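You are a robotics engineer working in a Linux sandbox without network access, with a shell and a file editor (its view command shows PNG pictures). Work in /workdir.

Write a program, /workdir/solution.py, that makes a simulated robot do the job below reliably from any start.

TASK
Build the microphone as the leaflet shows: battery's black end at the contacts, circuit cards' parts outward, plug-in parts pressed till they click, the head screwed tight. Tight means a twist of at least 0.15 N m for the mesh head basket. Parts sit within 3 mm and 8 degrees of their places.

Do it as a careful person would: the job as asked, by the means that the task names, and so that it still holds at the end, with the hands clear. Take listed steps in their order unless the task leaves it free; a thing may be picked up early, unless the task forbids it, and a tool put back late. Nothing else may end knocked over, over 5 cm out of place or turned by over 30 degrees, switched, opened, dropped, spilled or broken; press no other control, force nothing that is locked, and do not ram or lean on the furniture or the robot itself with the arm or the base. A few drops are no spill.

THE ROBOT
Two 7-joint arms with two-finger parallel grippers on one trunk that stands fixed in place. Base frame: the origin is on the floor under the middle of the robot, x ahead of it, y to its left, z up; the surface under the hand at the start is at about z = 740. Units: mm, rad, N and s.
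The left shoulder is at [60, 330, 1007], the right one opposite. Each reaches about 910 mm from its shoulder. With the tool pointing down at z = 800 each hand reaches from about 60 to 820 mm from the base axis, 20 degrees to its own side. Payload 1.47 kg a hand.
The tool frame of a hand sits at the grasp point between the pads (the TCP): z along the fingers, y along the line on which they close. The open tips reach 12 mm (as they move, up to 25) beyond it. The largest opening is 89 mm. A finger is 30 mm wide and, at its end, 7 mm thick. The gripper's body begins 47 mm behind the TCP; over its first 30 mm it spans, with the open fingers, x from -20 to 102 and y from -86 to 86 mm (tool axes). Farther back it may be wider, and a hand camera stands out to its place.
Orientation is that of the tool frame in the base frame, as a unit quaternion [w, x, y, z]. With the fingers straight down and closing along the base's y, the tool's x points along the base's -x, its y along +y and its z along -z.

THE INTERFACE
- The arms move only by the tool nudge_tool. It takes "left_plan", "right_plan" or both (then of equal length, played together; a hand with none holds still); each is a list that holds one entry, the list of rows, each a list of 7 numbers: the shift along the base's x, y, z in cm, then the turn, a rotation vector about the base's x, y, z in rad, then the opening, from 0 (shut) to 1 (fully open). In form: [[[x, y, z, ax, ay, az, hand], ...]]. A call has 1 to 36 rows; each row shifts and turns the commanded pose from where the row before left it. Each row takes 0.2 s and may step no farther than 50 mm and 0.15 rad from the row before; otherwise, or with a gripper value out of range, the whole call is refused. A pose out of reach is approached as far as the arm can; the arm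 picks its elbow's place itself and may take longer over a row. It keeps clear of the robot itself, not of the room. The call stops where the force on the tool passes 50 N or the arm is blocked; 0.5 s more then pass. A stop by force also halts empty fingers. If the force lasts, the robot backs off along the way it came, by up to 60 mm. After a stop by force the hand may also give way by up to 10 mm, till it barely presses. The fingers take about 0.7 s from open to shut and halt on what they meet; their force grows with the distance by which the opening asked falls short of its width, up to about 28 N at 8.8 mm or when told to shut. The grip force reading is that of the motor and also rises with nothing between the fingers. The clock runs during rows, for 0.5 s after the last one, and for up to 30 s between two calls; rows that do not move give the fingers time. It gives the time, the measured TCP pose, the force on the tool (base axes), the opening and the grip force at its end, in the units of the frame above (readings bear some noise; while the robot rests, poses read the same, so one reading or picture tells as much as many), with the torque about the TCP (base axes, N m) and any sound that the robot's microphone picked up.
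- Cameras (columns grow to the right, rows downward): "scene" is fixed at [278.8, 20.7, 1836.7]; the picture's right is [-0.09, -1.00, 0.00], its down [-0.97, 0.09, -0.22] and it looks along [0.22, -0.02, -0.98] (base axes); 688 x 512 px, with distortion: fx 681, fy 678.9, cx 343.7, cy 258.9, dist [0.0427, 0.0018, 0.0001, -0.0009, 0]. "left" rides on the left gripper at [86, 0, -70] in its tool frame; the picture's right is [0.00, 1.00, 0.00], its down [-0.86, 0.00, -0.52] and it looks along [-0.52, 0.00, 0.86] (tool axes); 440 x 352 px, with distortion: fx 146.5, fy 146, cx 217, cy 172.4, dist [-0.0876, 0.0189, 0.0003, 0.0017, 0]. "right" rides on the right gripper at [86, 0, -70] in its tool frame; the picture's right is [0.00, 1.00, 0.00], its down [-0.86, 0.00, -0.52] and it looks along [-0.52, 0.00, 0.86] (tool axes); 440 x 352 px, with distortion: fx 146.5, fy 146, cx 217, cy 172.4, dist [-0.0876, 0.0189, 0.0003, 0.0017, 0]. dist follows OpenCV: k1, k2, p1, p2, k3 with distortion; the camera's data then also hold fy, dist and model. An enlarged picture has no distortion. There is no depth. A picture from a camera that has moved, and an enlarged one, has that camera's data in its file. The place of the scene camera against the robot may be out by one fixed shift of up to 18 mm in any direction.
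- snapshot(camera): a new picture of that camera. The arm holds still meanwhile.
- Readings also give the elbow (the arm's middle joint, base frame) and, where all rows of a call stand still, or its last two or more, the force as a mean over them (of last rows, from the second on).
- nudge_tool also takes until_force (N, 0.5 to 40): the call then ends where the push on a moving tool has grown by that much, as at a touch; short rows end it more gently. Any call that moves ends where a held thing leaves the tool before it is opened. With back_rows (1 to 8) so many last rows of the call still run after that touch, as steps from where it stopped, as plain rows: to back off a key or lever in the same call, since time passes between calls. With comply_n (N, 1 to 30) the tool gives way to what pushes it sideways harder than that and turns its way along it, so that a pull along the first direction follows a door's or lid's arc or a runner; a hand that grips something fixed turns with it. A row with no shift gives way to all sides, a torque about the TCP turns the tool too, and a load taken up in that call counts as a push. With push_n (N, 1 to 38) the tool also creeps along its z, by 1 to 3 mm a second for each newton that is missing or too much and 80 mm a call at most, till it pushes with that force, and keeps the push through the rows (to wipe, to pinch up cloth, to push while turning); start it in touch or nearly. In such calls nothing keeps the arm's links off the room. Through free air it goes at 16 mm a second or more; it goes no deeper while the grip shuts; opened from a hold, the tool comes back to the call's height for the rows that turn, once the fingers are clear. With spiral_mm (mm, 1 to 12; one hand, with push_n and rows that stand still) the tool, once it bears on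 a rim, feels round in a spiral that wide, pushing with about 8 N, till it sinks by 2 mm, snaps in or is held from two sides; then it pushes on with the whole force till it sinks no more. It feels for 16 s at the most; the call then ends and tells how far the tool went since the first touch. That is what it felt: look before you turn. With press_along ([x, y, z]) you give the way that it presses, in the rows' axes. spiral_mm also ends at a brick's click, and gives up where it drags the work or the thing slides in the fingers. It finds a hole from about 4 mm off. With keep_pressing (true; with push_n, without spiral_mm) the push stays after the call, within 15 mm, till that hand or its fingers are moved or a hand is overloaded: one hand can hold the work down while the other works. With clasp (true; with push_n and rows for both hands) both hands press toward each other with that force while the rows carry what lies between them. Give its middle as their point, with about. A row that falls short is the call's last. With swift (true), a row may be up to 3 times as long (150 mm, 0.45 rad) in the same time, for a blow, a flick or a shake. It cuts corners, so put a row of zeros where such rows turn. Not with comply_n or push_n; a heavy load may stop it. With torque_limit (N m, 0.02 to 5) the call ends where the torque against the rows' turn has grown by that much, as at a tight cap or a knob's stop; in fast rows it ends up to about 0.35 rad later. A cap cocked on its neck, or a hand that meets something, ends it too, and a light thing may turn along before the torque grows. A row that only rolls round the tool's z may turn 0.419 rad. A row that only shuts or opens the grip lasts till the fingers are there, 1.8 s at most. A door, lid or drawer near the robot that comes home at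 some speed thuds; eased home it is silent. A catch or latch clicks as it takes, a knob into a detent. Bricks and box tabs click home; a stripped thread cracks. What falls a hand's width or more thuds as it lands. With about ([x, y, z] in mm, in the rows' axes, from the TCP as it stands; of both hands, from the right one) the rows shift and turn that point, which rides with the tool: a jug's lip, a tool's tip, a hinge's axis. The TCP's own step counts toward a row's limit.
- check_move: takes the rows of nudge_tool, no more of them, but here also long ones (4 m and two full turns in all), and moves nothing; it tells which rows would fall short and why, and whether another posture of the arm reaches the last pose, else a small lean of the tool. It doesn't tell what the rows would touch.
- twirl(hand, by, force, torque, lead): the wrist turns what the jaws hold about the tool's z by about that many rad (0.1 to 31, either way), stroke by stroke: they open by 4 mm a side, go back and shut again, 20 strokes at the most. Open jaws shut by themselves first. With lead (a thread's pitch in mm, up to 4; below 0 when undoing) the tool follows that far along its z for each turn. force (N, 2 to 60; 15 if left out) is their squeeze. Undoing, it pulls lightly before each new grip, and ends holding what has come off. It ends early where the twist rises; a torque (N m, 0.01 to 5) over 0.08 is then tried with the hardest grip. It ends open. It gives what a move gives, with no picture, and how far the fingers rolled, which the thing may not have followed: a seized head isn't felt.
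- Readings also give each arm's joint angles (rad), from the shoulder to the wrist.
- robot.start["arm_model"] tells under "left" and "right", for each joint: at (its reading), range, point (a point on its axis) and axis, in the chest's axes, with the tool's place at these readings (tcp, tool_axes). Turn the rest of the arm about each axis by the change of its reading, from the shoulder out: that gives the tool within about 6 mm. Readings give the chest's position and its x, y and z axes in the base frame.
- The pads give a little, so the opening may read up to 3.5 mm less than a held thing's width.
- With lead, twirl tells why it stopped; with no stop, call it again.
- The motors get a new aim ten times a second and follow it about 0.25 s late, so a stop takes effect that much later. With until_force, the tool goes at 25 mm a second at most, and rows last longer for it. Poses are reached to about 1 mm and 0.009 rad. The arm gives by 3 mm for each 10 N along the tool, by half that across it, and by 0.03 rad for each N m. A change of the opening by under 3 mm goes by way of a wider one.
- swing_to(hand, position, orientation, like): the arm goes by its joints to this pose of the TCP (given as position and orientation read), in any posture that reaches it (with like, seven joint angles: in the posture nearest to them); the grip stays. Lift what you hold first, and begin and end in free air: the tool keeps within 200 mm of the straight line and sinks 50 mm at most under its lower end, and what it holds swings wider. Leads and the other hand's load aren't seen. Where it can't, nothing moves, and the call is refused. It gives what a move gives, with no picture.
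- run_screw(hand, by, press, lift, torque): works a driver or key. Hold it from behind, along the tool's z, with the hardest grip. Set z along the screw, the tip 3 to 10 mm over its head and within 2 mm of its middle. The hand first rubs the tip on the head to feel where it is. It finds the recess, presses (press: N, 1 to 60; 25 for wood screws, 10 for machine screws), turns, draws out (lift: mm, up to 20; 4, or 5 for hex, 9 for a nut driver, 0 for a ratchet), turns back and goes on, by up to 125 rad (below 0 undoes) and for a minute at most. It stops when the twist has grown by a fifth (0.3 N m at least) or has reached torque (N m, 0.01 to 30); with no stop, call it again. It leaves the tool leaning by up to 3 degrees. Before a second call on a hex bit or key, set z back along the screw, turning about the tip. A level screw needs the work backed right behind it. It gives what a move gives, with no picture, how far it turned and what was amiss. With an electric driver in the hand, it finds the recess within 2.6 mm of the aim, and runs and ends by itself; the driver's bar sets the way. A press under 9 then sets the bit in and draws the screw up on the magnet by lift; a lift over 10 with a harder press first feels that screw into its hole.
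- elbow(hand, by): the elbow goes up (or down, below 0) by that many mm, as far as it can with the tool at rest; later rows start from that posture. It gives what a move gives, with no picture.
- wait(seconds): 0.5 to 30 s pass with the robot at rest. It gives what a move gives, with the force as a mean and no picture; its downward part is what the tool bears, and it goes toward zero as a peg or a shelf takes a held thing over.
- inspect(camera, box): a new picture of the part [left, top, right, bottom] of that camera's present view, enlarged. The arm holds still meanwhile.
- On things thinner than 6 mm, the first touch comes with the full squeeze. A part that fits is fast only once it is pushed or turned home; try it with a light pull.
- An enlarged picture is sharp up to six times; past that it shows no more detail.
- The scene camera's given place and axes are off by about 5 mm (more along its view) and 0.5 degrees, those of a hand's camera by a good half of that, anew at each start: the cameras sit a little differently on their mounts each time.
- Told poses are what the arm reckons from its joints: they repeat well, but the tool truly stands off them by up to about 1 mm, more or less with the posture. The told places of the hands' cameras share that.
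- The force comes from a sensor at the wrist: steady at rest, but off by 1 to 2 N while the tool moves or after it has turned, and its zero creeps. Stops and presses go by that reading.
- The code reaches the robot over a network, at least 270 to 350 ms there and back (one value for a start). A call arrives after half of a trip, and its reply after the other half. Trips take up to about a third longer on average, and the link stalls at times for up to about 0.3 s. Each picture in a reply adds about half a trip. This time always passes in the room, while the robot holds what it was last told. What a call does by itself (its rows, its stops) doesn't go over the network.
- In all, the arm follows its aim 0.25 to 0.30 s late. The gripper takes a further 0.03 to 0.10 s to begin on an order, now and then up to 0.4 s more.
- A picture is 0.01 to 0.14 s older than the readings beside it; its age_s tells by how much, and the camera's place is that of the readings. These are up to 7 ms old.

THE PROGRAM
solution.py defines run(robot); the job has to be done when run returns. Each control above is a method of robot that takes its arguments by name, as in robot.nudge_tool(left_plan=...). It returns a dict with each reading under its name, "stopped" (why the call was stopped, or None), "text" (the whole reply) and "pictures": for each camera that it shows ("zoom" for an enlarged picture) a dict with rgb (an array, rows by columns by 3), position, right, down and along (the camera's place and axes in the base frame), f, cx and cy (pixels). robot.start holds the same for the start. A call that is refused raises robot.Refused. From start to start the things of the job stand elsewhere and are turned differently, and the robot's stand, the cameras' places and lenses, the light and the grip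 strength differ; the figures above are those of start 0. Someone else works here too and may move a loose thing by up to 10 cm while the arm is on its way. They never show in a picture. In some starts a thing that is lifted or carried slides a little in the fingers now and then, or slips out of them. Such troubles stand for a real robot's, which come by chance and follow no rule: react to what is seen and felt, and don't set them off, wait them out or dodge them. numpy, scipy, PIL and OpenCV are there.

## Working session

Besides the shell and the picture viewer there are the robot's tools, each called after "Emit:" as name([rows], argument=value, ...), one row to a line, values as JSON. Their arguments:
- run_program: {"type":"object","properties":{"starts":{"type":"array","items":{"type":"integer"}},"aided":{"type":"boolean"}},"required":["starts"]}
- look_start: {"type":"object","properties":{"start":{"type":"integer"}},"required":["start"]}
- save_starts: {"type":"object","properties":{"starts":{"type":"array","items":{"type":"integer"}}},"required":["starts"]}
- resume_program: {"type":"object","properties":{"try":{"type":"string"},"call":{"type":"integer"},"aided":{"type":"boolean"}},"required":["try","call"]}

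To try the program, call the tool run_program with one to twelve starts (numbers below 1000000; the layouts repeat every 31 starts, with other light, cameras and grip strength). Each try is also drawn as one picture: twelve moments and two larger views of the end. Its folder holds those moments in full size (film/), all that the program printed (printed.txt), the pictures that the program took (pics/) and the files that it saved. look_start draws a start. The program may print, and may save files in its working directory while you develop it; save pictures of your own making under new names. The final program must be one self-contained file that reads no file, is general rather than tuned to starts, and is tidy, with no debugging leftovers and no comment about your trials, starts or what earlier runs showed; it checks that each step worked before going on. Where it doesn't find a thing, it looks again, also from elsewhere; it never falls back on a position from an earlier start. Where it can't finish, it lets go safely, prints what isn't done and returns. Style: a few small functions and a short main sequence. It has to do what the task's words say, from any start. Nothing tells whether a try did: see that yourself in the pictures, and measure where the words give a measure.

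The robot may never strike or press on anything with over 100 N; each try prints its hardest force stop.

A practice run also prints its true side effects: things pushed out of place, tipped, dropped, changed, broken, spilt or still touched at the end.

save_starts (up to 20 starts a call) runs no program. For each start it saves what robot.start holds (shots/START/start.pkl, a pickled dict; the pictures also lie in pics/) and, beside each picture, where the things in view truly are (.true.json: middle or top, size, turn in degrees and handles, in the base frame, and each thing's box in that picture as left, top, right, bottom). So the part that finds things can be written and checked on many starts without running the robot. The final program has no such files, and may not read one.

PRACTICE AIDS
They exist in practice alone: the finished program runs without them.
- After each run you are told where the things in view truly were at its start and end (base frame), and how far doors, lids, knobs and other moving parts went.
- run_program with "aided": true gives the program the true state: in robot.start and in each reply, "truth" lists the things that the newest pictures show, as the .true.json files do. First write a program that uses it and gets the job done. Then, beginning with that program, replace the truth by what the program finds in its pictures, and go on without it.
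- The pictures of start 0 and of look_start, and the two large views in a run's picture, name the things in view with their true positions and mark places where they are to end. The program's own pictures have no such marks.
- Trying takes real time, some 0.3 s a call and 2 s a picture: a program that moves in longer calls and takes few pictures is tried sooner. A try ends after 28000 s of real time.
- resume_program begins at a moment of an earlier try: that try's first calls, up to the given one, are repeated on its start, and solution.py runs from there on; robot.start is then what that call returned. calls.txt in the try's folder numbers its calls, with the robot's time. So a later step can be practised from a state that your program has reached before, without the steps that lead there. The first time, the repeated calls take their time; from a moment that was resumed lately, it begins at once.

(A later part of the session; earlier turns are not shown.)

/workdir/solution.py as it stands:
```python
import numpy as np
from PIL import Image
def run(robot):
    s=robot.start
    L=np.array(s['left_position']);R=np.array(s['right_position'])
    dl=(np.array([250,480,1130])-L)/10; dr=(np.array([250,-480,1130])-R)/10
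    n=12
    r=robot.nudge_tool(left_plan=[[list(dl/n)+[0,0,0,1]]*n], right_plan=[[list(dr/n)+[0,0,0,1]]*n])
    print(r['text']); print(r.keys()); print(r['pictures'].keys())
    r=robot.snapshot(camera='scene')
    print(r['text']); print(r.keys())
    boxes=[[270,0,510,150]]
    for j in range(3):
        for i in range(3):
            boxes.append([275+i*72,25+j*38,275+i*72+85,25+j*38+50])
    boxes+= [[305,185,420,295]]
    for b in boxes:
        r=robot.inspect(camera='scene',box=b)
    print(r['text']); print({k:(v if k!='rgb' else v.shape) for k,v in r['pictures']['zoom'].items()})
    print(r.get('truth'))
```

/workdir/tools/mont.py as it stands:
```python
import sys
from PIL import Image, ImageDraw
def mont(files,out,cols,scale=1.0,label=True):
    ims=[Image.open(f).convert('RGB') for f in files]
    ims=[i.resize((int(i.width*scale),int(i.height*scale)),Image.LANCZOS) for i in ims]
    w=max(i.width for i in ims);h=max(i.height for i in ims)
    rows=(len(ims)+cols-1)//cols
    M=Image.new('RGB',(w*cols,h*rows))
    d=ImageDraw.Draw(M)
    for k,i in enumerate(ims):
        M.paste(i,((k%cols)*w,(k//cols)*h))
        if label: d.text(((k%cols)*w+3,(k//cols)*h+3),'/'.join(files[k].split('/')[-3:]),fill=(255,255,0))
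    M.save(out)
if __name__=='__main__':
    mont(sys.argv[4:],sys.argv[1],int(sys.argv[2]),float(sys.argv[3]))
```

View /workdir/view/a.png

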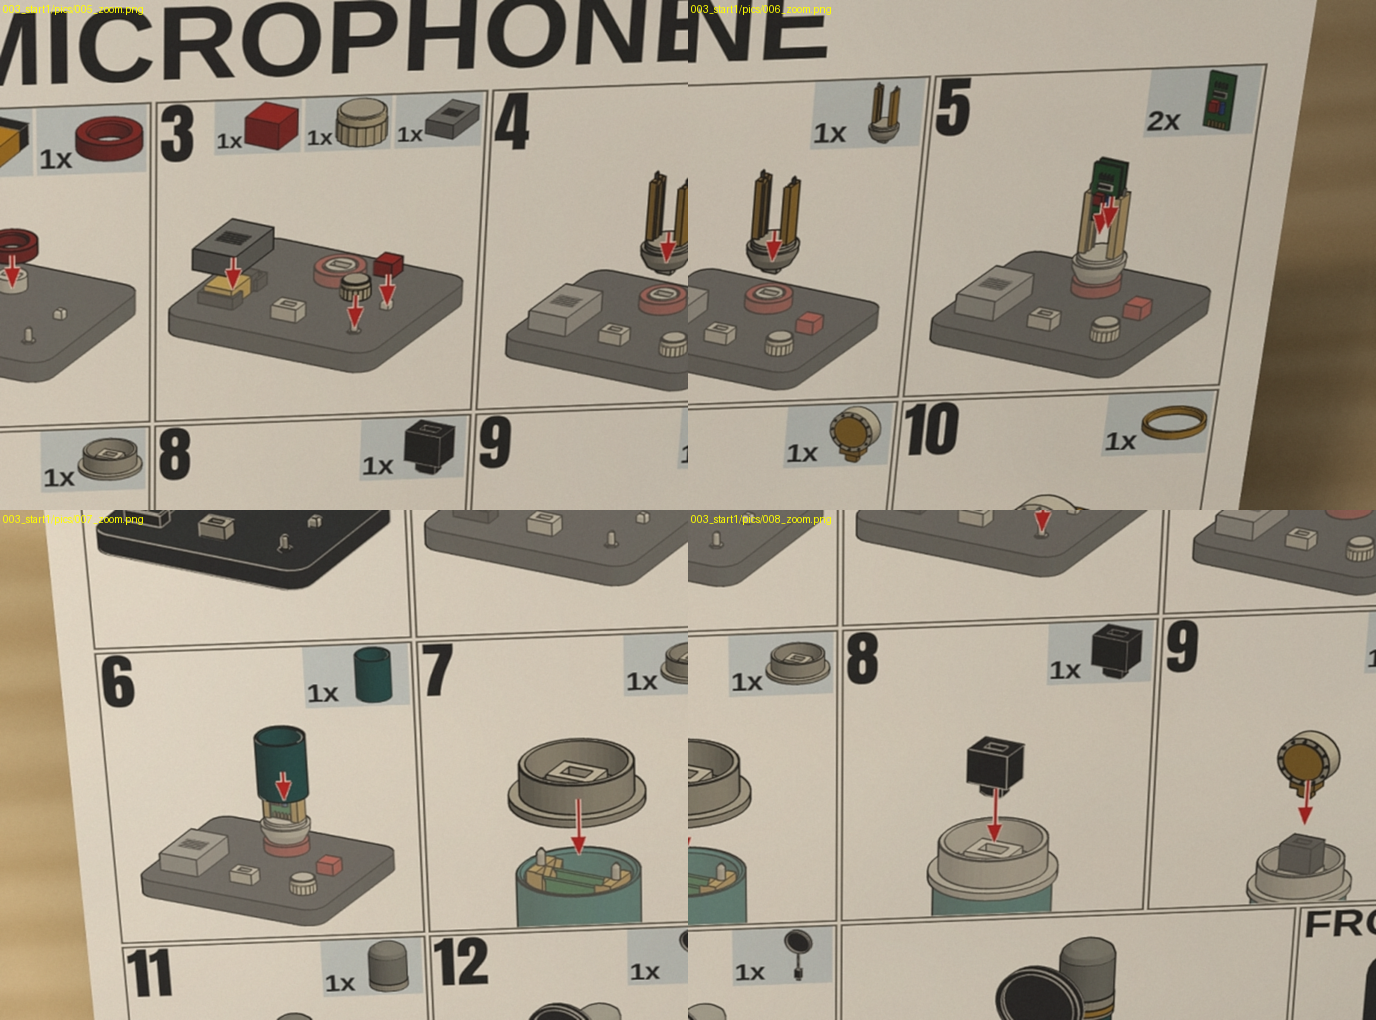

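View /workdir/view/b.png

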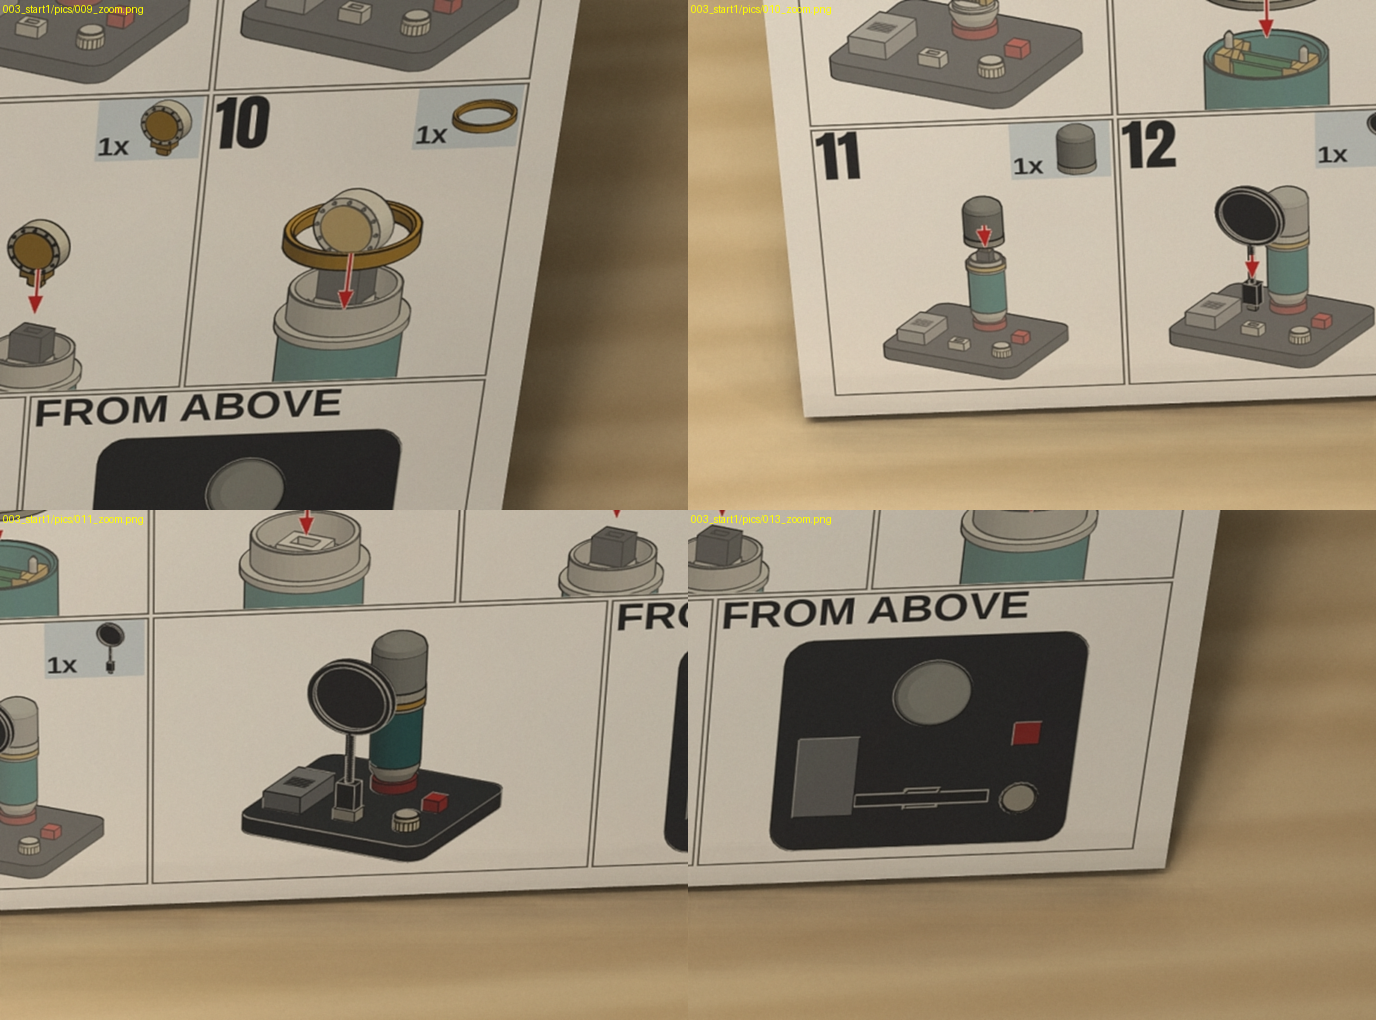

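```bash
cd /workdir; cat > tools/lay.py <<'E'
import json,glob,pickle
import numpy as np
T={}
for s in range(31):
    th={}
    try:
        for c in ['scene','left','right']:
            for t in json.load(open(f'shots/{s}/pics/000_{c}.true.json'))['things']:
                th[(t['name'],tuple(t['centre']))]=t
    except FileNotFoundError: continue
    T[s]=list(th.values())
names=sorted({t['name'] for s in T for t in T[s]})
for n in names:
    print(n, [t['size'] for t in T[0] if t['name']==n][:1])
    print('  ', ' | '.join(f"{s}:{t['centre'][0]:.0f},{t['centre'][1]:.0f},{t['centre'][2]:.0f} y{t['yaw']:.0f} t{t['tilt']}" for s in T for t in T[s] if t['name']==n))
for s in T:
    d=pickle.load(open(f'shots/{s}/start.pkl','rb'))
    p=d['pictures']['scene']
    print(s,len(T[s]),p['position'],p['along'],p['right'][:2],p['f'],p['rgb'].shape,d['pictures']['left']['f'],d['left_position'],d['right_position'],d['chest position'][2])
E
python3 tools/lay.py
```

```text
battery cover [[41.0, 64.0, 22.0]]
   0:308,369,759 y-52 t12 | 1:689,-42,760 y113 t0 | 2:729,359,760 y-14 t0 | 3:500,220,760 y45 t0 | 4:426,167,760 y129 t0 | 5:482,265,760 y-92 t0 | 6:656,180,757 y-13 t15 | 7:701,280,757 y116 t10 | 8:497,413,760 y147 t0 | 9:557,66,760 y32 t0 | 10:538,298,760 y106 t0 | 11:551,256,760 y-59 t0 | 12:497,152,760 y-122 t0 | 13:568,335,751 y74 t0 | 14:361,303,758 y-39 t12 | 15:473,110,760 y-163 t0 | 16:434,188,760 y8 t0 | 17:429,11,760 y-127 t0 | 18:346,255,756 y-8 t12 | 19:513,443,760 y-138 t0
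brass trim ring [[52.0, 51.0, 8.0]]
   0:485,-195,765 y-90 t0 | 1:535,-295,765 y-90 t0 | 2:585,-195,765 y-90 t0 | 3:635,-195,765 y-90 t0 | 4:535,-245,765 y-90 t0 | 5:635,-295,765 y-90 t0 | 6:485,-245,765 y-90 t0 | 7:638,-350,765 y-90 t0 | 8:578,-194,765 y-89 t0 | 9:635,-280,765 y-91 t0 | 10:584,-184,765 y-88 t0 | 11:628,-346,765 y-90 t0 | 12:585,-195,765 y-90 t0 | 13:635,-345,765 y-90 t0 | 14:532,-130,765 y-91 t0 | 15:548,-251,765 y-89 t0 | 16:585,-345,765 y-90 t0 | 17:585,-295,765 y-90 t0 | 18:535,-245,765 y-90 t0 | 19:649,-140,765 y-89 t0
capsule deck [[52.0, 52.0, 19.0]]
   0:504,329,758 y-23 t0 | 1:602,323,756 y-84 t17 | 2:631,348,758 y85 t0 | 3:671,481,749 y-122 t0 | 4:384,79,758 y-15 t0 | 5:868,198,749 y70 t0 | 6:495,275,758 y-157 t0 | 7:678,153,758 y74 t0 | 8:739,251,757 y-107 t17 | 9:653,155,758 y94 t0 | 10:462,416,758 y169 t0 | 11:509,136,758 y156 t0 | 12:643,387,758 y-73 t0 | 13:704,242,758 y155 t0 | 14:608,459,758 y170 t0 | 15:420,17,758 y6 t0 | 16:621,130,758 y58 t0 | 17:661,311,758 y-76 t0 | 18:352,129,756 y-14 t14 | 19:679,489,755 y169 t12
capsule saddle [[18.0, 13.0, 25.0]]
   0:643,302,761 y135 t0 | 1:468,300,761 y178 t0 | 2:483,393,761 y7 t0 | 3:768,133,761 y11 t0 | 4:643,316,761 y25 t0 | 5:627,-39,761 y-154 t0 | 6:330,106,761 y38 t0 | 7:537,120,761 y-102 t0 | 8:637,117,761 y-35 t0 | 9:439,203,746 y-119 t90 | 10:474,117,761 y150 t0 | 11:485,229,761 y159 t0 | 12:623,298,761 y-135 t0 | 13:585,164,761 y162 t0 | 14:696,468,761 y-86 t0 | 15:728,281,749 y174 t90 | 16:551,305,753 y-19 t0 | 17:524,331,753 y5 t0 | 18:603,353,761 y-133 t0 | 19:589,182,761 y-115 t0
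gain knob [[26.0, 26.0, 18.0]]
   0:386,154,758 y-176 t0 | 1:607,-289,758 y119 t0 | 2:773,-110,749 y88 t0 | 3:493,-163,758 y-175 t0 | 4:331,-155,749 y116 t0 | 5:447,134,749 y8 t0 | 6:639,-159,758 y-147 t0 | 7:702,-362,758 y-138 t0 | 8:594,155,758 y104 t0 | 9:672,91,758 y-16 t0 | 10:528,-164,758 y117 t0 | 11:491,-160,758 y97 t0 | 12:467,25,758 y-49 t0 | 13:515,-400,758 y25 t0 | 14:408,202,758 y-159 t0 | 15:395,-212,758 y90 t0 | 16:767,-301,749 y147 t0 | 17:645,36,758 y103 t0 | 18:683,-137,758 y160 t0 | 19:531,-95,758 y63 t0
mesh head basket [[52.0, 51.0, 73.0]]
   0:625,-208,785 y132 t0 | 1:340,-252,781 y-56 t12 | 2:784,-201,766 y-95 t91 | 3:493,-32,785 y5 t0 | 4:452,-258,785 y-107 t0 | 5:574,-185,785 y-180 t0 | 6:642,-401,785 y135 t0 | 7:779,-320,785 y-64 t0 | 8:445,-268,785 y-102 t0 | 9:778,-455,785 y54 t0 | 10:710,-344,785 y-49 t0 | 11:543,-314,785 y167 t0 | 12:444,-278,785 y-79 t0 | 13:676,-570,785 y103 t0 | 14:740,-199,765 y75 t91 | 15:391,-277,785 y164 t0 | 16:577,-442,785 y26 t0 | 17:510,-397,785 y20 t0 | 18:526,-410,785 y-142 t0 | 19:644,-273,785 y-22 t0
microphone body tube [[48.0, 47.0, 72.0]]
   0:644,73,785 y-28 t0 | 1:496,89,785 y111 t0 | 2:616,272,785 y17 t0 | 3:441,312,776 y70 t0 | 4:389,312,785 y-124 t0 | 5:474,22,785 y107 t0 | 6:383,352,785 y155 t0 | 7:440,194,780 y122 t12 | 8:730,-50,785 y83 t0 | 9:830,185,776 y-12 t0 | 10:756,330,776 y-126 t0 | 11:830,-210,764 y-82 t90 | 12:797,81,763 y94 t90 | 13:839,262,763 y-72 t90 | 14:463,508,780 y167 t12 | 15:533,240,785 y-104 t0 | 16:628,239,785 y33 t0 | 17:679,-142,785 y-6 t0 | 18:549,111,785 y107 t0 | 19:520,149,785 y-78 t0
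microphone capsule [[30.0, 10.0, 40.0]]
   0:349,0,754 y-88 t90 | 1:355,-32,760 y-135 t0 | 2:481,15,754 y-68 t90 | 3:757,212,754 y-98 t90 | 4:680,205,754 y137 t90 | 5:705,-21,754 y-80 t90 | 6:472,362,754 y-59 t90 | 7:800,155,752 y131 t108 | 8:541,275,754 y-76 t90 | 9:765,309,754 y55 t90 | 10:564,356,761 y86 t92 | 11:786,74,754 y145 t90 | 12:525,385,754 y-123 t90 | 13:461,-165,752 y175 t88 | 14:555,338,754 y-48 t90 | 15:582,347,754 y-60 t90 | 16:531,165,754 y44 t90 | 17:615,220,754 y145 t90 | 18:457,233,754 y25 t90 | 19:634,301,754 y-118 t90
microphone desk base [[200.0, 170.0, 39.0]]
   0:500,-10,768 y-90 t0 | 1:550,-110,768 y-90 t0 | 2:626,-28,768 y73 t0 | 3:664,-19,768 y-70 t0 | 4:550,-60,768 y-90 t0 | 5:728,-162,768 y176 t0 | 6:457,-74,768 y25 t0 | 7:704,-134,768 y115 t0 | 8:590,-9,768 y-89 t0 | 9:708,-55,768 y-179 t0 | 10:593,1,768 y-88 t0 | 11:644,-162,768 y-90 t0 | 12:600,-10,768 y-90 t0 | 13:732,-149,767 y-178 t1 | 14:593,80,768 y-94 t0 | 15:634,-18,768 y92 t0 | 16:600,-160,768 y-90 t0 | 17:487,-130,768 y-5 t0 | 18:550,-60,768 y-90 t0 | 19:696,10,768 y-163 t0
microphone frame [[48.0, 48.0, 112.0]]
   0:473,184,771 y-78 t93 | 1:723,197,796 y-101 t0 | 2:843,216,762 y-82 t93 | 3:659,220,805 y-53 t0 | 4:343,207,796 y-172 t0 | 5:859,-35,770 y91 t75 | 6:543,211,768 y12 t100 | 7:524,-132,805 y108 t0 | 8:610,279,805 y118 t0 | 9:510,275,805 y46 t0 | 10:389,133,796 y-95 t0 | 11:654,99,772 y-132 t92 | 12:461,309,805 y-162 t0 | 13:577,-211,805 y135 t0 | 14:551,231,805 y28 t0 | 15:466,351,805 y3 t0 | 16:724,110,805 y3 t0 | 17:719,79,805 y-78 t0 | 18:741,184,762 y-89 t93 | 19:599,428,805 y81 t0
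mute button cap [[18.0, 18.0, 15.0]]
   0:297,0,747 y-103 t0 | 1:654,-345,756 y169 t0 | 2:556,-350,756 y-142 t0 | 3:512,-292,756 y122 t0 | 4:532,-448,756 y123 t0 | 5:578,-378,756 y127 t0 | 6:483,78,756 y-125 t0 | 7:517,-206,756 y-34 t0 | 8:694,-327,756 y8 t0 | 9:532,-114,756 y128 t0 | 10:768,-252,749 y-82 t90 | 11:566,-399,756 y-21 t0 | 12:739,-298,756 y163 t0 | 13:606,-31,756 y-7 t0 | 14:520,-285,756 y-37 t0 | 15:432,-117,756 y163 t0 | 16:528,-32,756 y18 t0 | 17:770,-395,749 y32 t90 | 18:425,31,756 y-25 t0 | 19:785,-295,756 y162 t0
nine volt battery [[26.0, 49.0, 17.0]]
   0:343,239,758 y-82 t0 | 1:560,198,758 y-53 t0 | 2:490,186,758 y173 t0 | 3:623,296,758 y-65 t0 | 4:576,158,758 y-166 t0 | 5:488,194,758 y69 t0 | 6:339,174,758 y-136 t0 | 7:564,33,758 y46 t0 | 8:515,170,758 y-162 t0 | 9:475,167,758 y87 t0 | 10:593,162,758 y135 t0 | 11:669,134,758 y132 t0 | 12:385,251,749 y-177 t0 | 13:555,11,758 y-79 t0 | 14:465,330,758 y130 t0 | 15:375,196,758 y85 t0 | 16:397,17,753 y15 t24 | 17:417,125,758 y26 t0 | 18:559,255,758 y33 t0 | 19:493,267,758 y175 t0
pop filter [[90.0, 14.0, 198.0]]
   0:545,-330,850 y-90 t0 | 1:595,-430,850 y-90 t0 | 2:645,-330,850 y-90 t0 | 3:695,-330,850 y-90 t0 | 4:595,-380,850 y-90 t0 | 5:695,-430,850 y-90 t0 | 6:545,-380,850 y-90 t0 | 7:698,-485,850 y-90 t0 | 8:639,-328,850 y-89 t0 | 9:692,-416,850 y-91 t0 | 10:649,-317,850 y-88 t0 | 11:687,-482,850 y-90 t0 | 12:645,-330,850 y-90 t0 | 13:695,-480,850 y-90 t0 | 14:589,-266,850 y-91 t0 | 15:611,-384,850 y-89 t0 | 16:645,-480,850 y-90 t0 | 17:645,-430,850 y-90 t0 | 18:595,-380,850 y-90 t0 | 19:710,-275,850 y-89 t0
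preamp circuit card [[28.0, 8.0, 62.0]]
   0:581,250,780 y-90 t2 | 0:581,325,780 y-90 t2 | 1:631,150,780 y-90 t2 | 1:631,225,780 y-90 t2 | 2:681,250,780 y-90 t2 | 2:681,325,780 y-90 t2 | 3:731,250,780 y-90 t2 | 3:731,325,780 y-90 t2 | 4:631,200,780 y-90 t2 | 4:631,275,780 y-90 t2 | 5:731,150,780 y-90 t2 | 5:731,225,780 y-90 t2 | 6:581,200,780 y-90 t2 | 6:581,275,780 y-90 t2 | 7:731,96,780 y-90 t2 | 7:731,171,780 y-90 t2 | 8:668,252,780 y-89 t2 | 8:667,327,780 y-89 t2 | 9:740,163,780 y-91 t2 | 9:742,238,780 y-91 t2 | 10:665,264,780 y-88 t2 | 10:662,339,780 y-88 t2 | 11:727,98,780 y-90 t2 | 11:728,173,780 y-90 t2 | 12:681,250,780 y-90 t2 | 12:681,325,780 y-90 t2 | 13:731,100,780 y-90 t2 | 13:731,175,780 y-90 t2 | 14:636,313,780 y-91 t2 | 14:638,388,780 y-91 t2 | 15:634,196,780 y-89 t2 | 15:632,271,780 y-89 t2 | 16:681,100,780 y-90 t2 | 16:681,175,780 y-90 t2 | 17:681,150,780 y-90 t2 | 17:681,225,780 y-90 t2 | 18:631,200,780 y-90 t2 | 18:631,275,780 y-90 t2 | 19:740,306,780 y-89 t2 | 19:740,381,780 y-89 t2
rubber damping ring [[44.0, 42.0, 13.0]]
   0:308,77,754 y61 t20 | 1:671,38,756 y40 t0 | 2:390,306,747 y131 t0 | 3:457,103,753 y122 t19 | 4:681,29,756 y-124 t0 | 5:454,-69,753 y-174 t17 | 6:331,246,756 y167 t0 | 7:488,-22,756 y-31 t0 | 8:459,-20,756 y-131 t0 | 9:497,-246,756 y-175 t0 | 10:442,-13,756 y9 t0 | 11:445,-224,752 y56 t16 | 12:755,231,753 y62 t18 | 13:482,-70,756 y-70 t0 | 14:540,-62,756 y-169 t0 | 15:480,-299,756 y-48 t0 | 16:650,-341,756 y-11 t0 | 17:422,203,756 y41 t0 | 18:706,-34,752 y18 t17 | 19:442,29,747 y63 t0
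0 16 [ 278.8   20.7 1836.7] [ 0.2182 -0.0192 -0.9757] [-0.0876 -0.9962] 681.0 (512, 688, 3) 146.5 [399.8, 294.7, 1138.5] [384.0, -80.1, 1104.7] 1006.9
1 16 [ 193.6  -23.9 2163.7] [ 0.2202 -0.0263 -0.9751] [-0.1184 -0.993 ] 681.0 (512, 688, 3) 146.5 [371.1, 124.1, 1111.4] [374.5, -115.0, 1141.5] 1006.8
2 16 [ 379.9   -5.7 1861.2] [ 0.228   0.1224 -0.9659] [ 0.473 -0.881] 532.7 (512, 688, 3) 146.5 [404.2, 225.3, 1058.8] [480.7, -117.1, 1045.9] 1007.3
3 16 [ 384.8 -227.7 1772.3] [ 0.1979  0.3076 -0.9307] [ 0.841  -0.5411] 526.4 (512, 688, 3) 146.5 [397.0, 238.2, 1102.5] [383.6, -79.0, 1102.7] 1007.0
4 16 [ 299.9 -179.9 1814.3] [ 0.2573  0.1905 -0.9474] [ 0.5951 -0.8036] 619.9 (512, 688, 3) 146.5 [352.7, 171.0, 1153.0] [362.3, -147.7, 1132.4] 1007.1
5 16 [ 439.7 -248.8 1837.3] [ 0.1213  0.2366 -0.964 ] [ 0.8898 -0.4563] 539.9 (512, 688, 3) 146.5 [373.3, 118.6, 1093.1] [369.5, -129.0, 1143.3] 1007.1
6 16 [ 250.3 -142.9 1850.3] [ 0.2127  0.0752 -0.9742] [ 0.3335 -0.9427] 617.5 (512, 688, 3) 146.5 [343.7, 188.9, 1115.8] [372.1, -123.4, 1092.6] 1007.0
7 16 [ 292.2 -104.3 1788.3] [ 0.2917  0.0015 -0.9565] [ 0.005 -1.   ] 591.6 (512, 688, 3) 146.5 [428.0, 175.8, 1047.8] [349.4, -176.9, 1129.0] 1006.9
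8 16 [ 343.3 -118.8 1810.9] [ 0.1898  0.216  -0.9578] [ 0.7512 -0.66  ] 569.8 (512, 688, 3) 146.5 [383.4, 259.1, 1094.0] [375.6, -110.9, 1140.8] 1006.8
9 16 [ 368.1 -337.2 1790.1] [ 0.2235  0.3467 -0.911 ] [ 0.8405 -0.5418] 554.8 (512, 688, 3) 146.5 [420.1, 196.0, 1052.0] [360.1, -152.6, 1109.5] 1007.0
10 16 [ 330.4 -130.  1792. ] [ 0.2922  0.2276 -0.9289] [ 0.6145 -0.7889] 583.0 (512, 688, 3) 146.5 [377.1, 268.4, 1065.4] [368.8, -131.1, 1072.8] 1007.1
11 16 [ 404.4 -327.6 1788.3] [ 0.1392  0.279  -0.9501] [ 0.8948 -0.4464] 516.3 (512, 688, 3) 146.5 [442.1, 138.6, 1045.3] [357.7, -159.8, 1122.1] 1006.9
12 16 [ 345.6  -55.1 1769. ] [ 0.2583  0.0394 -0.9653] [ 0.1508 -0.9886] 584.6 (512, 688, 3) 146.5 [388.3, 252.4, 1121.9] [383.9, -76.2, 1076.7] 1006.9
13 16 [ 325.1    9.7 1885.5] [ 0.3273 -0.0742 -0.942 ] [-0.221  -0.9753] 624.7 (512, 688, 3) 146.5 [375.8, 109.8, 1148.3] [352.2, -171.5, 1154.7] 1007.0
14 16 [ 332.1  129.1 1859. ] [ 0.21   -0.0189 -0.9775] [-0.0896 -0.996 ] 628.9 (512, 688, 3) 146.5 [475.9, 393.9, 1051.3] [389.8, -39.8, 1092.5] 1006.9
15 16 [ -39.7  374.9 1463.2] [ 0.6339 -0.3964 -0.6641] [-0.5302 -0.8479] 644.3 (512, 688, 3) 146.5 [411.6, 212.3, 1092.5] [442.5, -134.8, 1060.2] 1007.1
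16 16 [ 407.7 -194.  1803.4] [ 0.1494  0.1698 -0.9741] [ 0.7506 -0.6607] 545.9 (512, 688, 3) 146.5 [372.1, 121.6, 1095.3] [354.8, -165.9, 1094.1] 1006.8
17 16 [ 267.5 -300.3 1802.4] [ 0.2678  0.2839 -0.9207] [ 0.7275 -0.6861] 576.6 (512, 688, 3) 146.5 [367.5, 135.9, 1148.4] [355.9, -163.0, 1095.8] 1007.1
18 16 [ 262.8  -42.8 1822.3] [ 0.1585  0.0373 -0.9867] [ 0.2292 -0.9734] 539.4 (512, 688, 3) 146.5 [338.1, 197.0, 1146.8] [382.8, -83.4, 1070.0] 1007.0
19 16 [ 405.    69.9 1837.1] [ 0.1698  0.0071 -0.9855] [ 0.0416 -0.9991] 616.4 (512, 688, 3) 146.5 [493.8, 425.0, 1069.6] [449.7, -109.4, 1055.1] 1007.0
```

```bash
cd /workdir; python3 tools/mont.py view/a.png 3 0.75 $(for s in 2 3 4 5 6 7 8 9 10; do echo shots/$s/pics/000_scene.png; done); python3 tools/mont.py view/b.png 3 0.75 $(for s in 11 12 13 14 15 16 17 18 19; do echo shots/$s/pics/000_scene.png; done)
```

```text
(no output)
```

View /workdir/view/a.png

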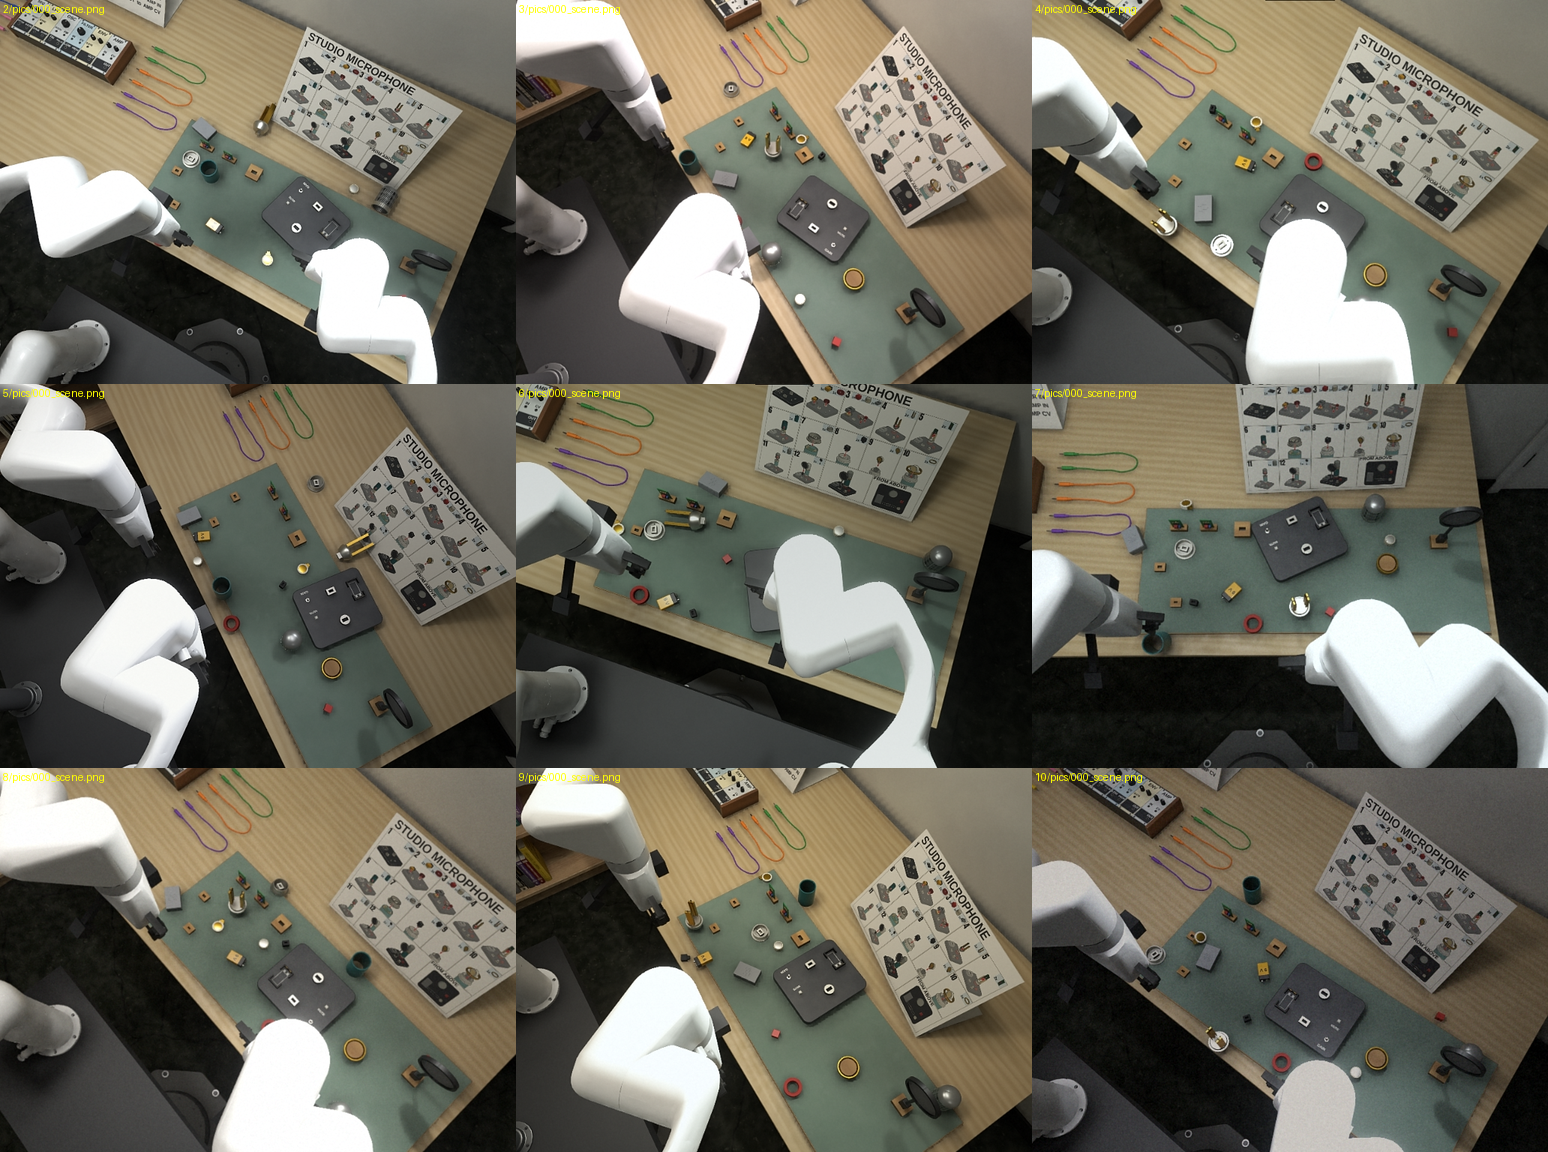

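View /workdir/view/b.png

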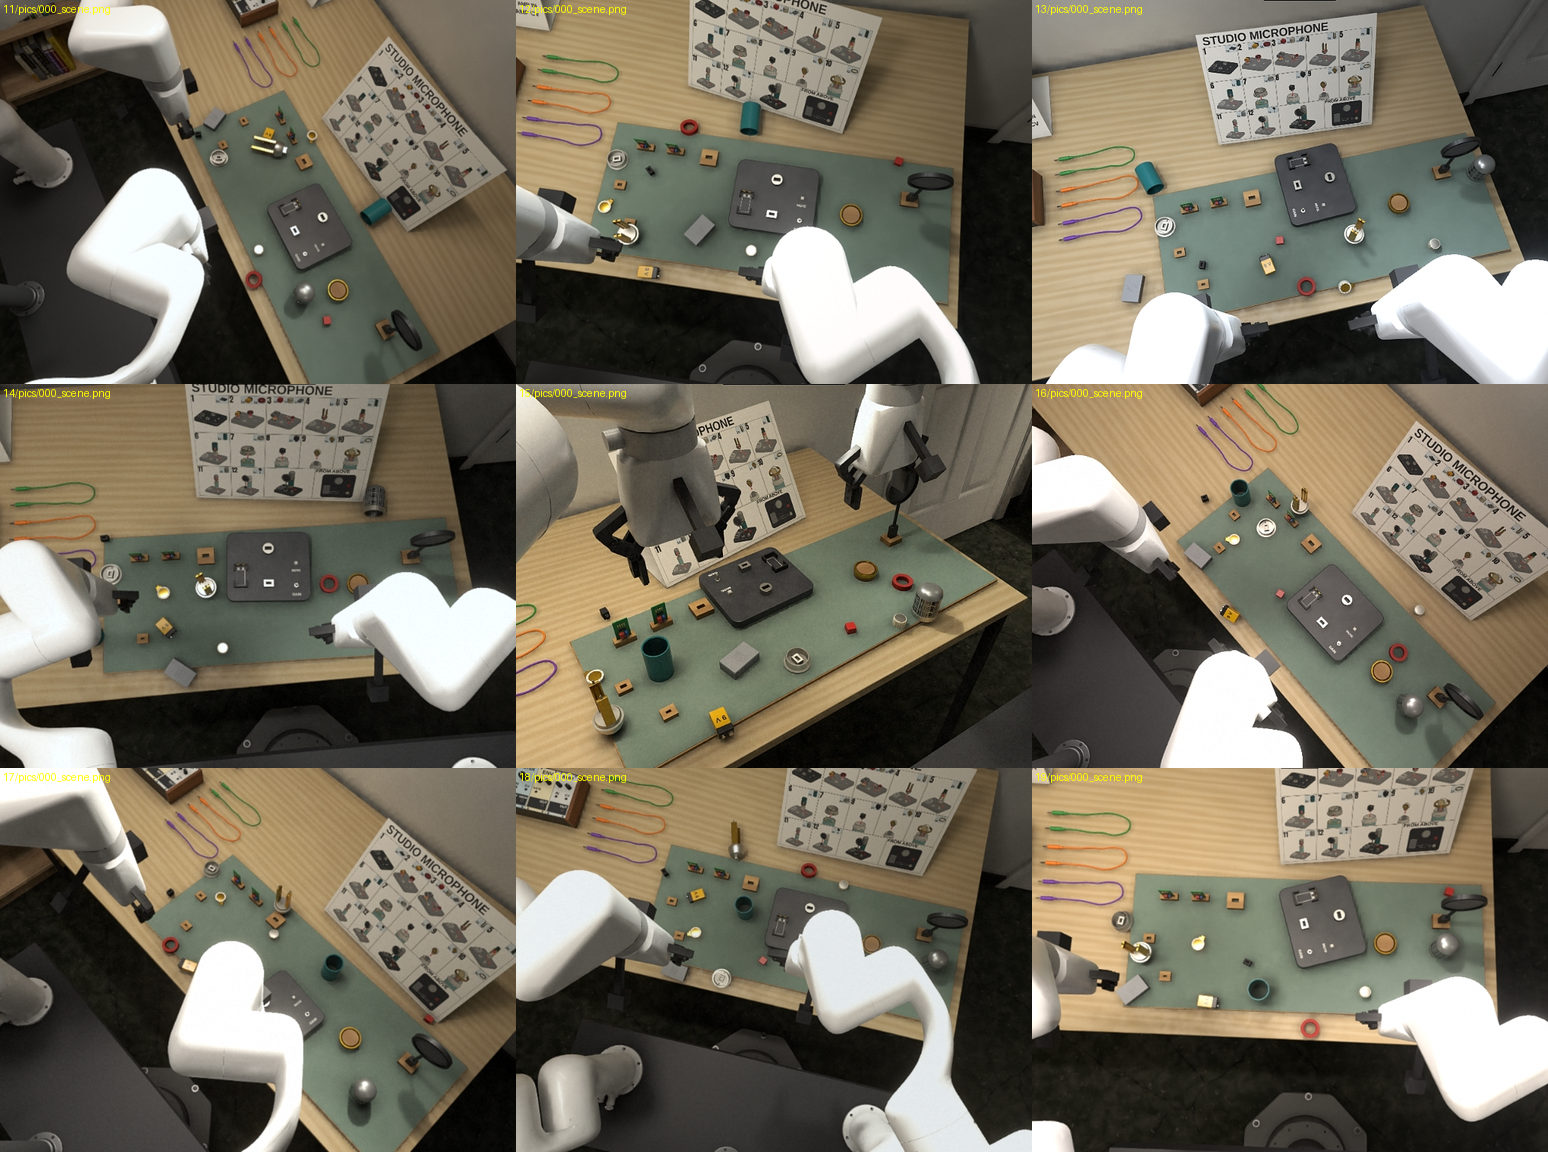

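```bash
cd /workdir; mkdir -p dev; cat > dev/lib0.py <<'E'
import numpy as np, pickle, json, time
from scipy.spatial.transform import Rotation as Rot
from PIL import Image
np.set_printoptions(precision=2,suppress=True,linewidth=160)
def quat2R(q): return Rot.from_quat([q[1],q[2],q[3],q[0]]).as_matrix()
def R2quat(R):
    q=Rot.from_matrix(R).as_quat(); return [float(q[3]),float(q[0]),float(q[1]),float(q[2])]
def rv(v): return Rot.from_rotvec(v).as_matrix()
def Rz(d): return rv([0,0,np.radians(d)])
def Ry(d): return rv([0,np.radians(d),0])
def Rx(d): return rv([np.radians(d),0,0])
DOWN=np.diag([-1.,1,-1])
CAM=np.array([86,0,-70.]); CAMDIR=np.array([-.5157,0,.8568])
class Bot:
    def __init__(s,robot):
        s.r=robot; s.last=dict(robot.start); s.grip={h:min(1,robot.start[h+'_opening']/88.8) for h in('left','right')}
        s.truth=robot.start.get('truth'); s.n=0
    def upd(s,r):
        s.last.update({k:v for k,v in r.items() if k!='pictures'}); s.rep=r
        if r.get('truth'): s.truth=r['truth']
        return r
    def pose(s,h): return np.array(s.last[h+'_position']),quat2R(s.last[h+'_orientation'])
    def rows(s,h,p,R,step=40,astep=.13,g=None):
        p0,R0=s.pose(h); d=np.array(p)-p0; w=Rot.from_matrix(R@R0.T).as_rotvec()
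        n=int(max(1,np.ceil(np.linalg.norm(d)/step),np.ceil(np.linalg.norm(w)/astep)))
        g=s.grip[h] if g is None else g
        return [[*map(float,d/n/10),*map(float,w/n),float(g)]]*n
    def move(s,h,p,R=None,step=40,g=None,**kw):
        if R is None: R=s.pose(h)[1]
        rows=s.rows(h,p,R,step,g=g)
        if g is not None: s.grip[h]=g
        for i in range(0,len(rows),36):
            r=s.upd(s.r.nudge_tool(**{h+'_plan':[rows[i:i+36]]},**kw))
            if r['stopped']: print('stopped',h,r['stopped']); break
        q,Q=s.pose(h); e=np.linalg.norm(q-p); a=np.degrees(Rot.from_matrix(Q@R.T).magnitude())
        if e>2 or a>1: print('  short',h,np.array(p),q,round(a,1))
        return r
    def swing(s,h,p,R,like=None):
        kw={} if like is None else {'like':[float(x) for x in like]}
        return s.upd(s.r.swing_to(hand=h,position=[float(x) for x in p],orientation=R2quat(R),**kw))
    def setgrip(s,h,g,n=1):
        s.grip[h]=g
        return s.upd(s.r.nudge_tool(**{h+'_plan':[[[0,0,0,0,0,0,float(g)]]*n]}))
    def park(s,hands=('left','right')):
        pl={}
        for h in hands: pl[h]=s.rows(h,[250,480 if h=='left' else -480,1130],DOWN)
        n=max(len(v) for v in pl.values())
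        return s.upd(s.r.nudge_tool(**{h+'_plan':[v+[[0,0,0,0,0,0,s.grip[h]]]*(n-len(v))] for h,v in pl.items()}))
    def snap(s,cam,name=None):
        r=s.upd(s.r.snapshot(camera=cam)); return s.keep(r['pictures'][cam],cam,name,r)
    def zoom(s,cam,box,name=None):
        r=s.upd(s.r.inspect(camera=cam,box=[int(round(b)) for b in box])); return s.keep(r['pictures']['zoom'],cam,name,r)
    def keep(s,pic,cam,name,r):
        if name:
            Image.fromarray(pic['rgb']).save(name+'.png')
            d={k:v for k,v in pic.items() if k!='rgb'}; d['cam']=cam; d['truth']=r.get('truth')
            d['read']={k:v for k,v in s.last.items() if k.startswith(('left_','right_'))}
            pickle.dump(d,open(name+'.pkl','wb'))
        return pic
    def pix(s,h,X):
        p,R=s.pose(h); v=R.T@(np.array(X)-p)-CAM
        x=v[1]/(v@CAMDIR); y=(v@np.array([-.8568,0,-.5157]))/(v@CAMDIR)
        r2=x*x+y*y; k=1-.0876*r2+.0189*r2*r2
        return 217+146.5*x*k,172.4+146*y*k,v@CAMDIR
    def zoomat(s,h,X,size,name=None):
        u,v,d=s.pix(h,X); hh=max(29,146*size/d/2); w=hh*1.25
        u=np.clip(u,w,440-w); v=np.clip(v,hh,352-hh)
        return s.zoom(h,[u-w,v-hh,u+w,v+hh],name)
    def thing(s,name,k=0):
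        return [t for t in s.r.start['truth'] if name in t['name']][k]
def scenepix(p,X):
    v=np.array(X)-p['position']; z=v@p['along']
    return p['cx']+p['f']*(v@p['right'])/z,p['cy']+p['f']*(v@p['down'])/z
E
cat > dev/tour.py <<'E'
def run(robot):
    b=Bot(robot); T=robot.start['truth']
    b.park()
    sc=b.snap('scene','sc')
    for k,t in enumerate(T):
        u,v=scenepix(sc,t['centre']); w=80 if 'base' in t['name'] or 'pop' in t['name'] else 57
        u=np.clip(u,w,688-w); v=np.clip(v,w*.75,512-w*.75)
        b.zoom('scene',[u-w,v-w*.75,u+w,v+w*.75],f's{k:02d}')
    for h in('left','right'):
        for k,t in enumerate(T):
            c=np.array(t['centre'])
            if (c[1]>-40)!=(h=='left'): continue
            # camera looks from the robot's side, from above and from low down
            for j,(el,dist) in enumerate([(80,190),(50,190)]):
                if 'base' in t['name'] or 'pop' in t['name']: dist=300
                R=Ry(-(62-el))@DOWN if el>62 else Ry(-(62-el))@DOWN
                look=np.array([np.cos(np.radians(el)),0,-np.sin(np.radians(el))])
                p=c-look*dist-R@CAM
                if p[2]<865: p=p-look*(865-p[2])/-look[2]
                if p[1]<-300 and p[0]>480: p[2]=max(p[2],990)
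                q=b.pose(h)[0]
                b.move(h,[q[0],q[1],max(q[2],p[2])]); b.move(h,[p[0],p[1],max(q[2],p[2])],R); b.move(h,p,R)
                b.zoomat(h,c,max(t['size'])*1.3,f'h{k:02d}_{j}')
            if h=='right': q=b.pose(h)[0]; b.move(h,[q[0],q[1],1000])
        q=b.pose(h)[0]; b.move(h,[q[0],q[1],1050]); b.park([h])
    for k,t in enumerate(T): print(k,t)
E
cat dev/lib0.py dev/tour.py > solution.py
```

```text
(no output)
```

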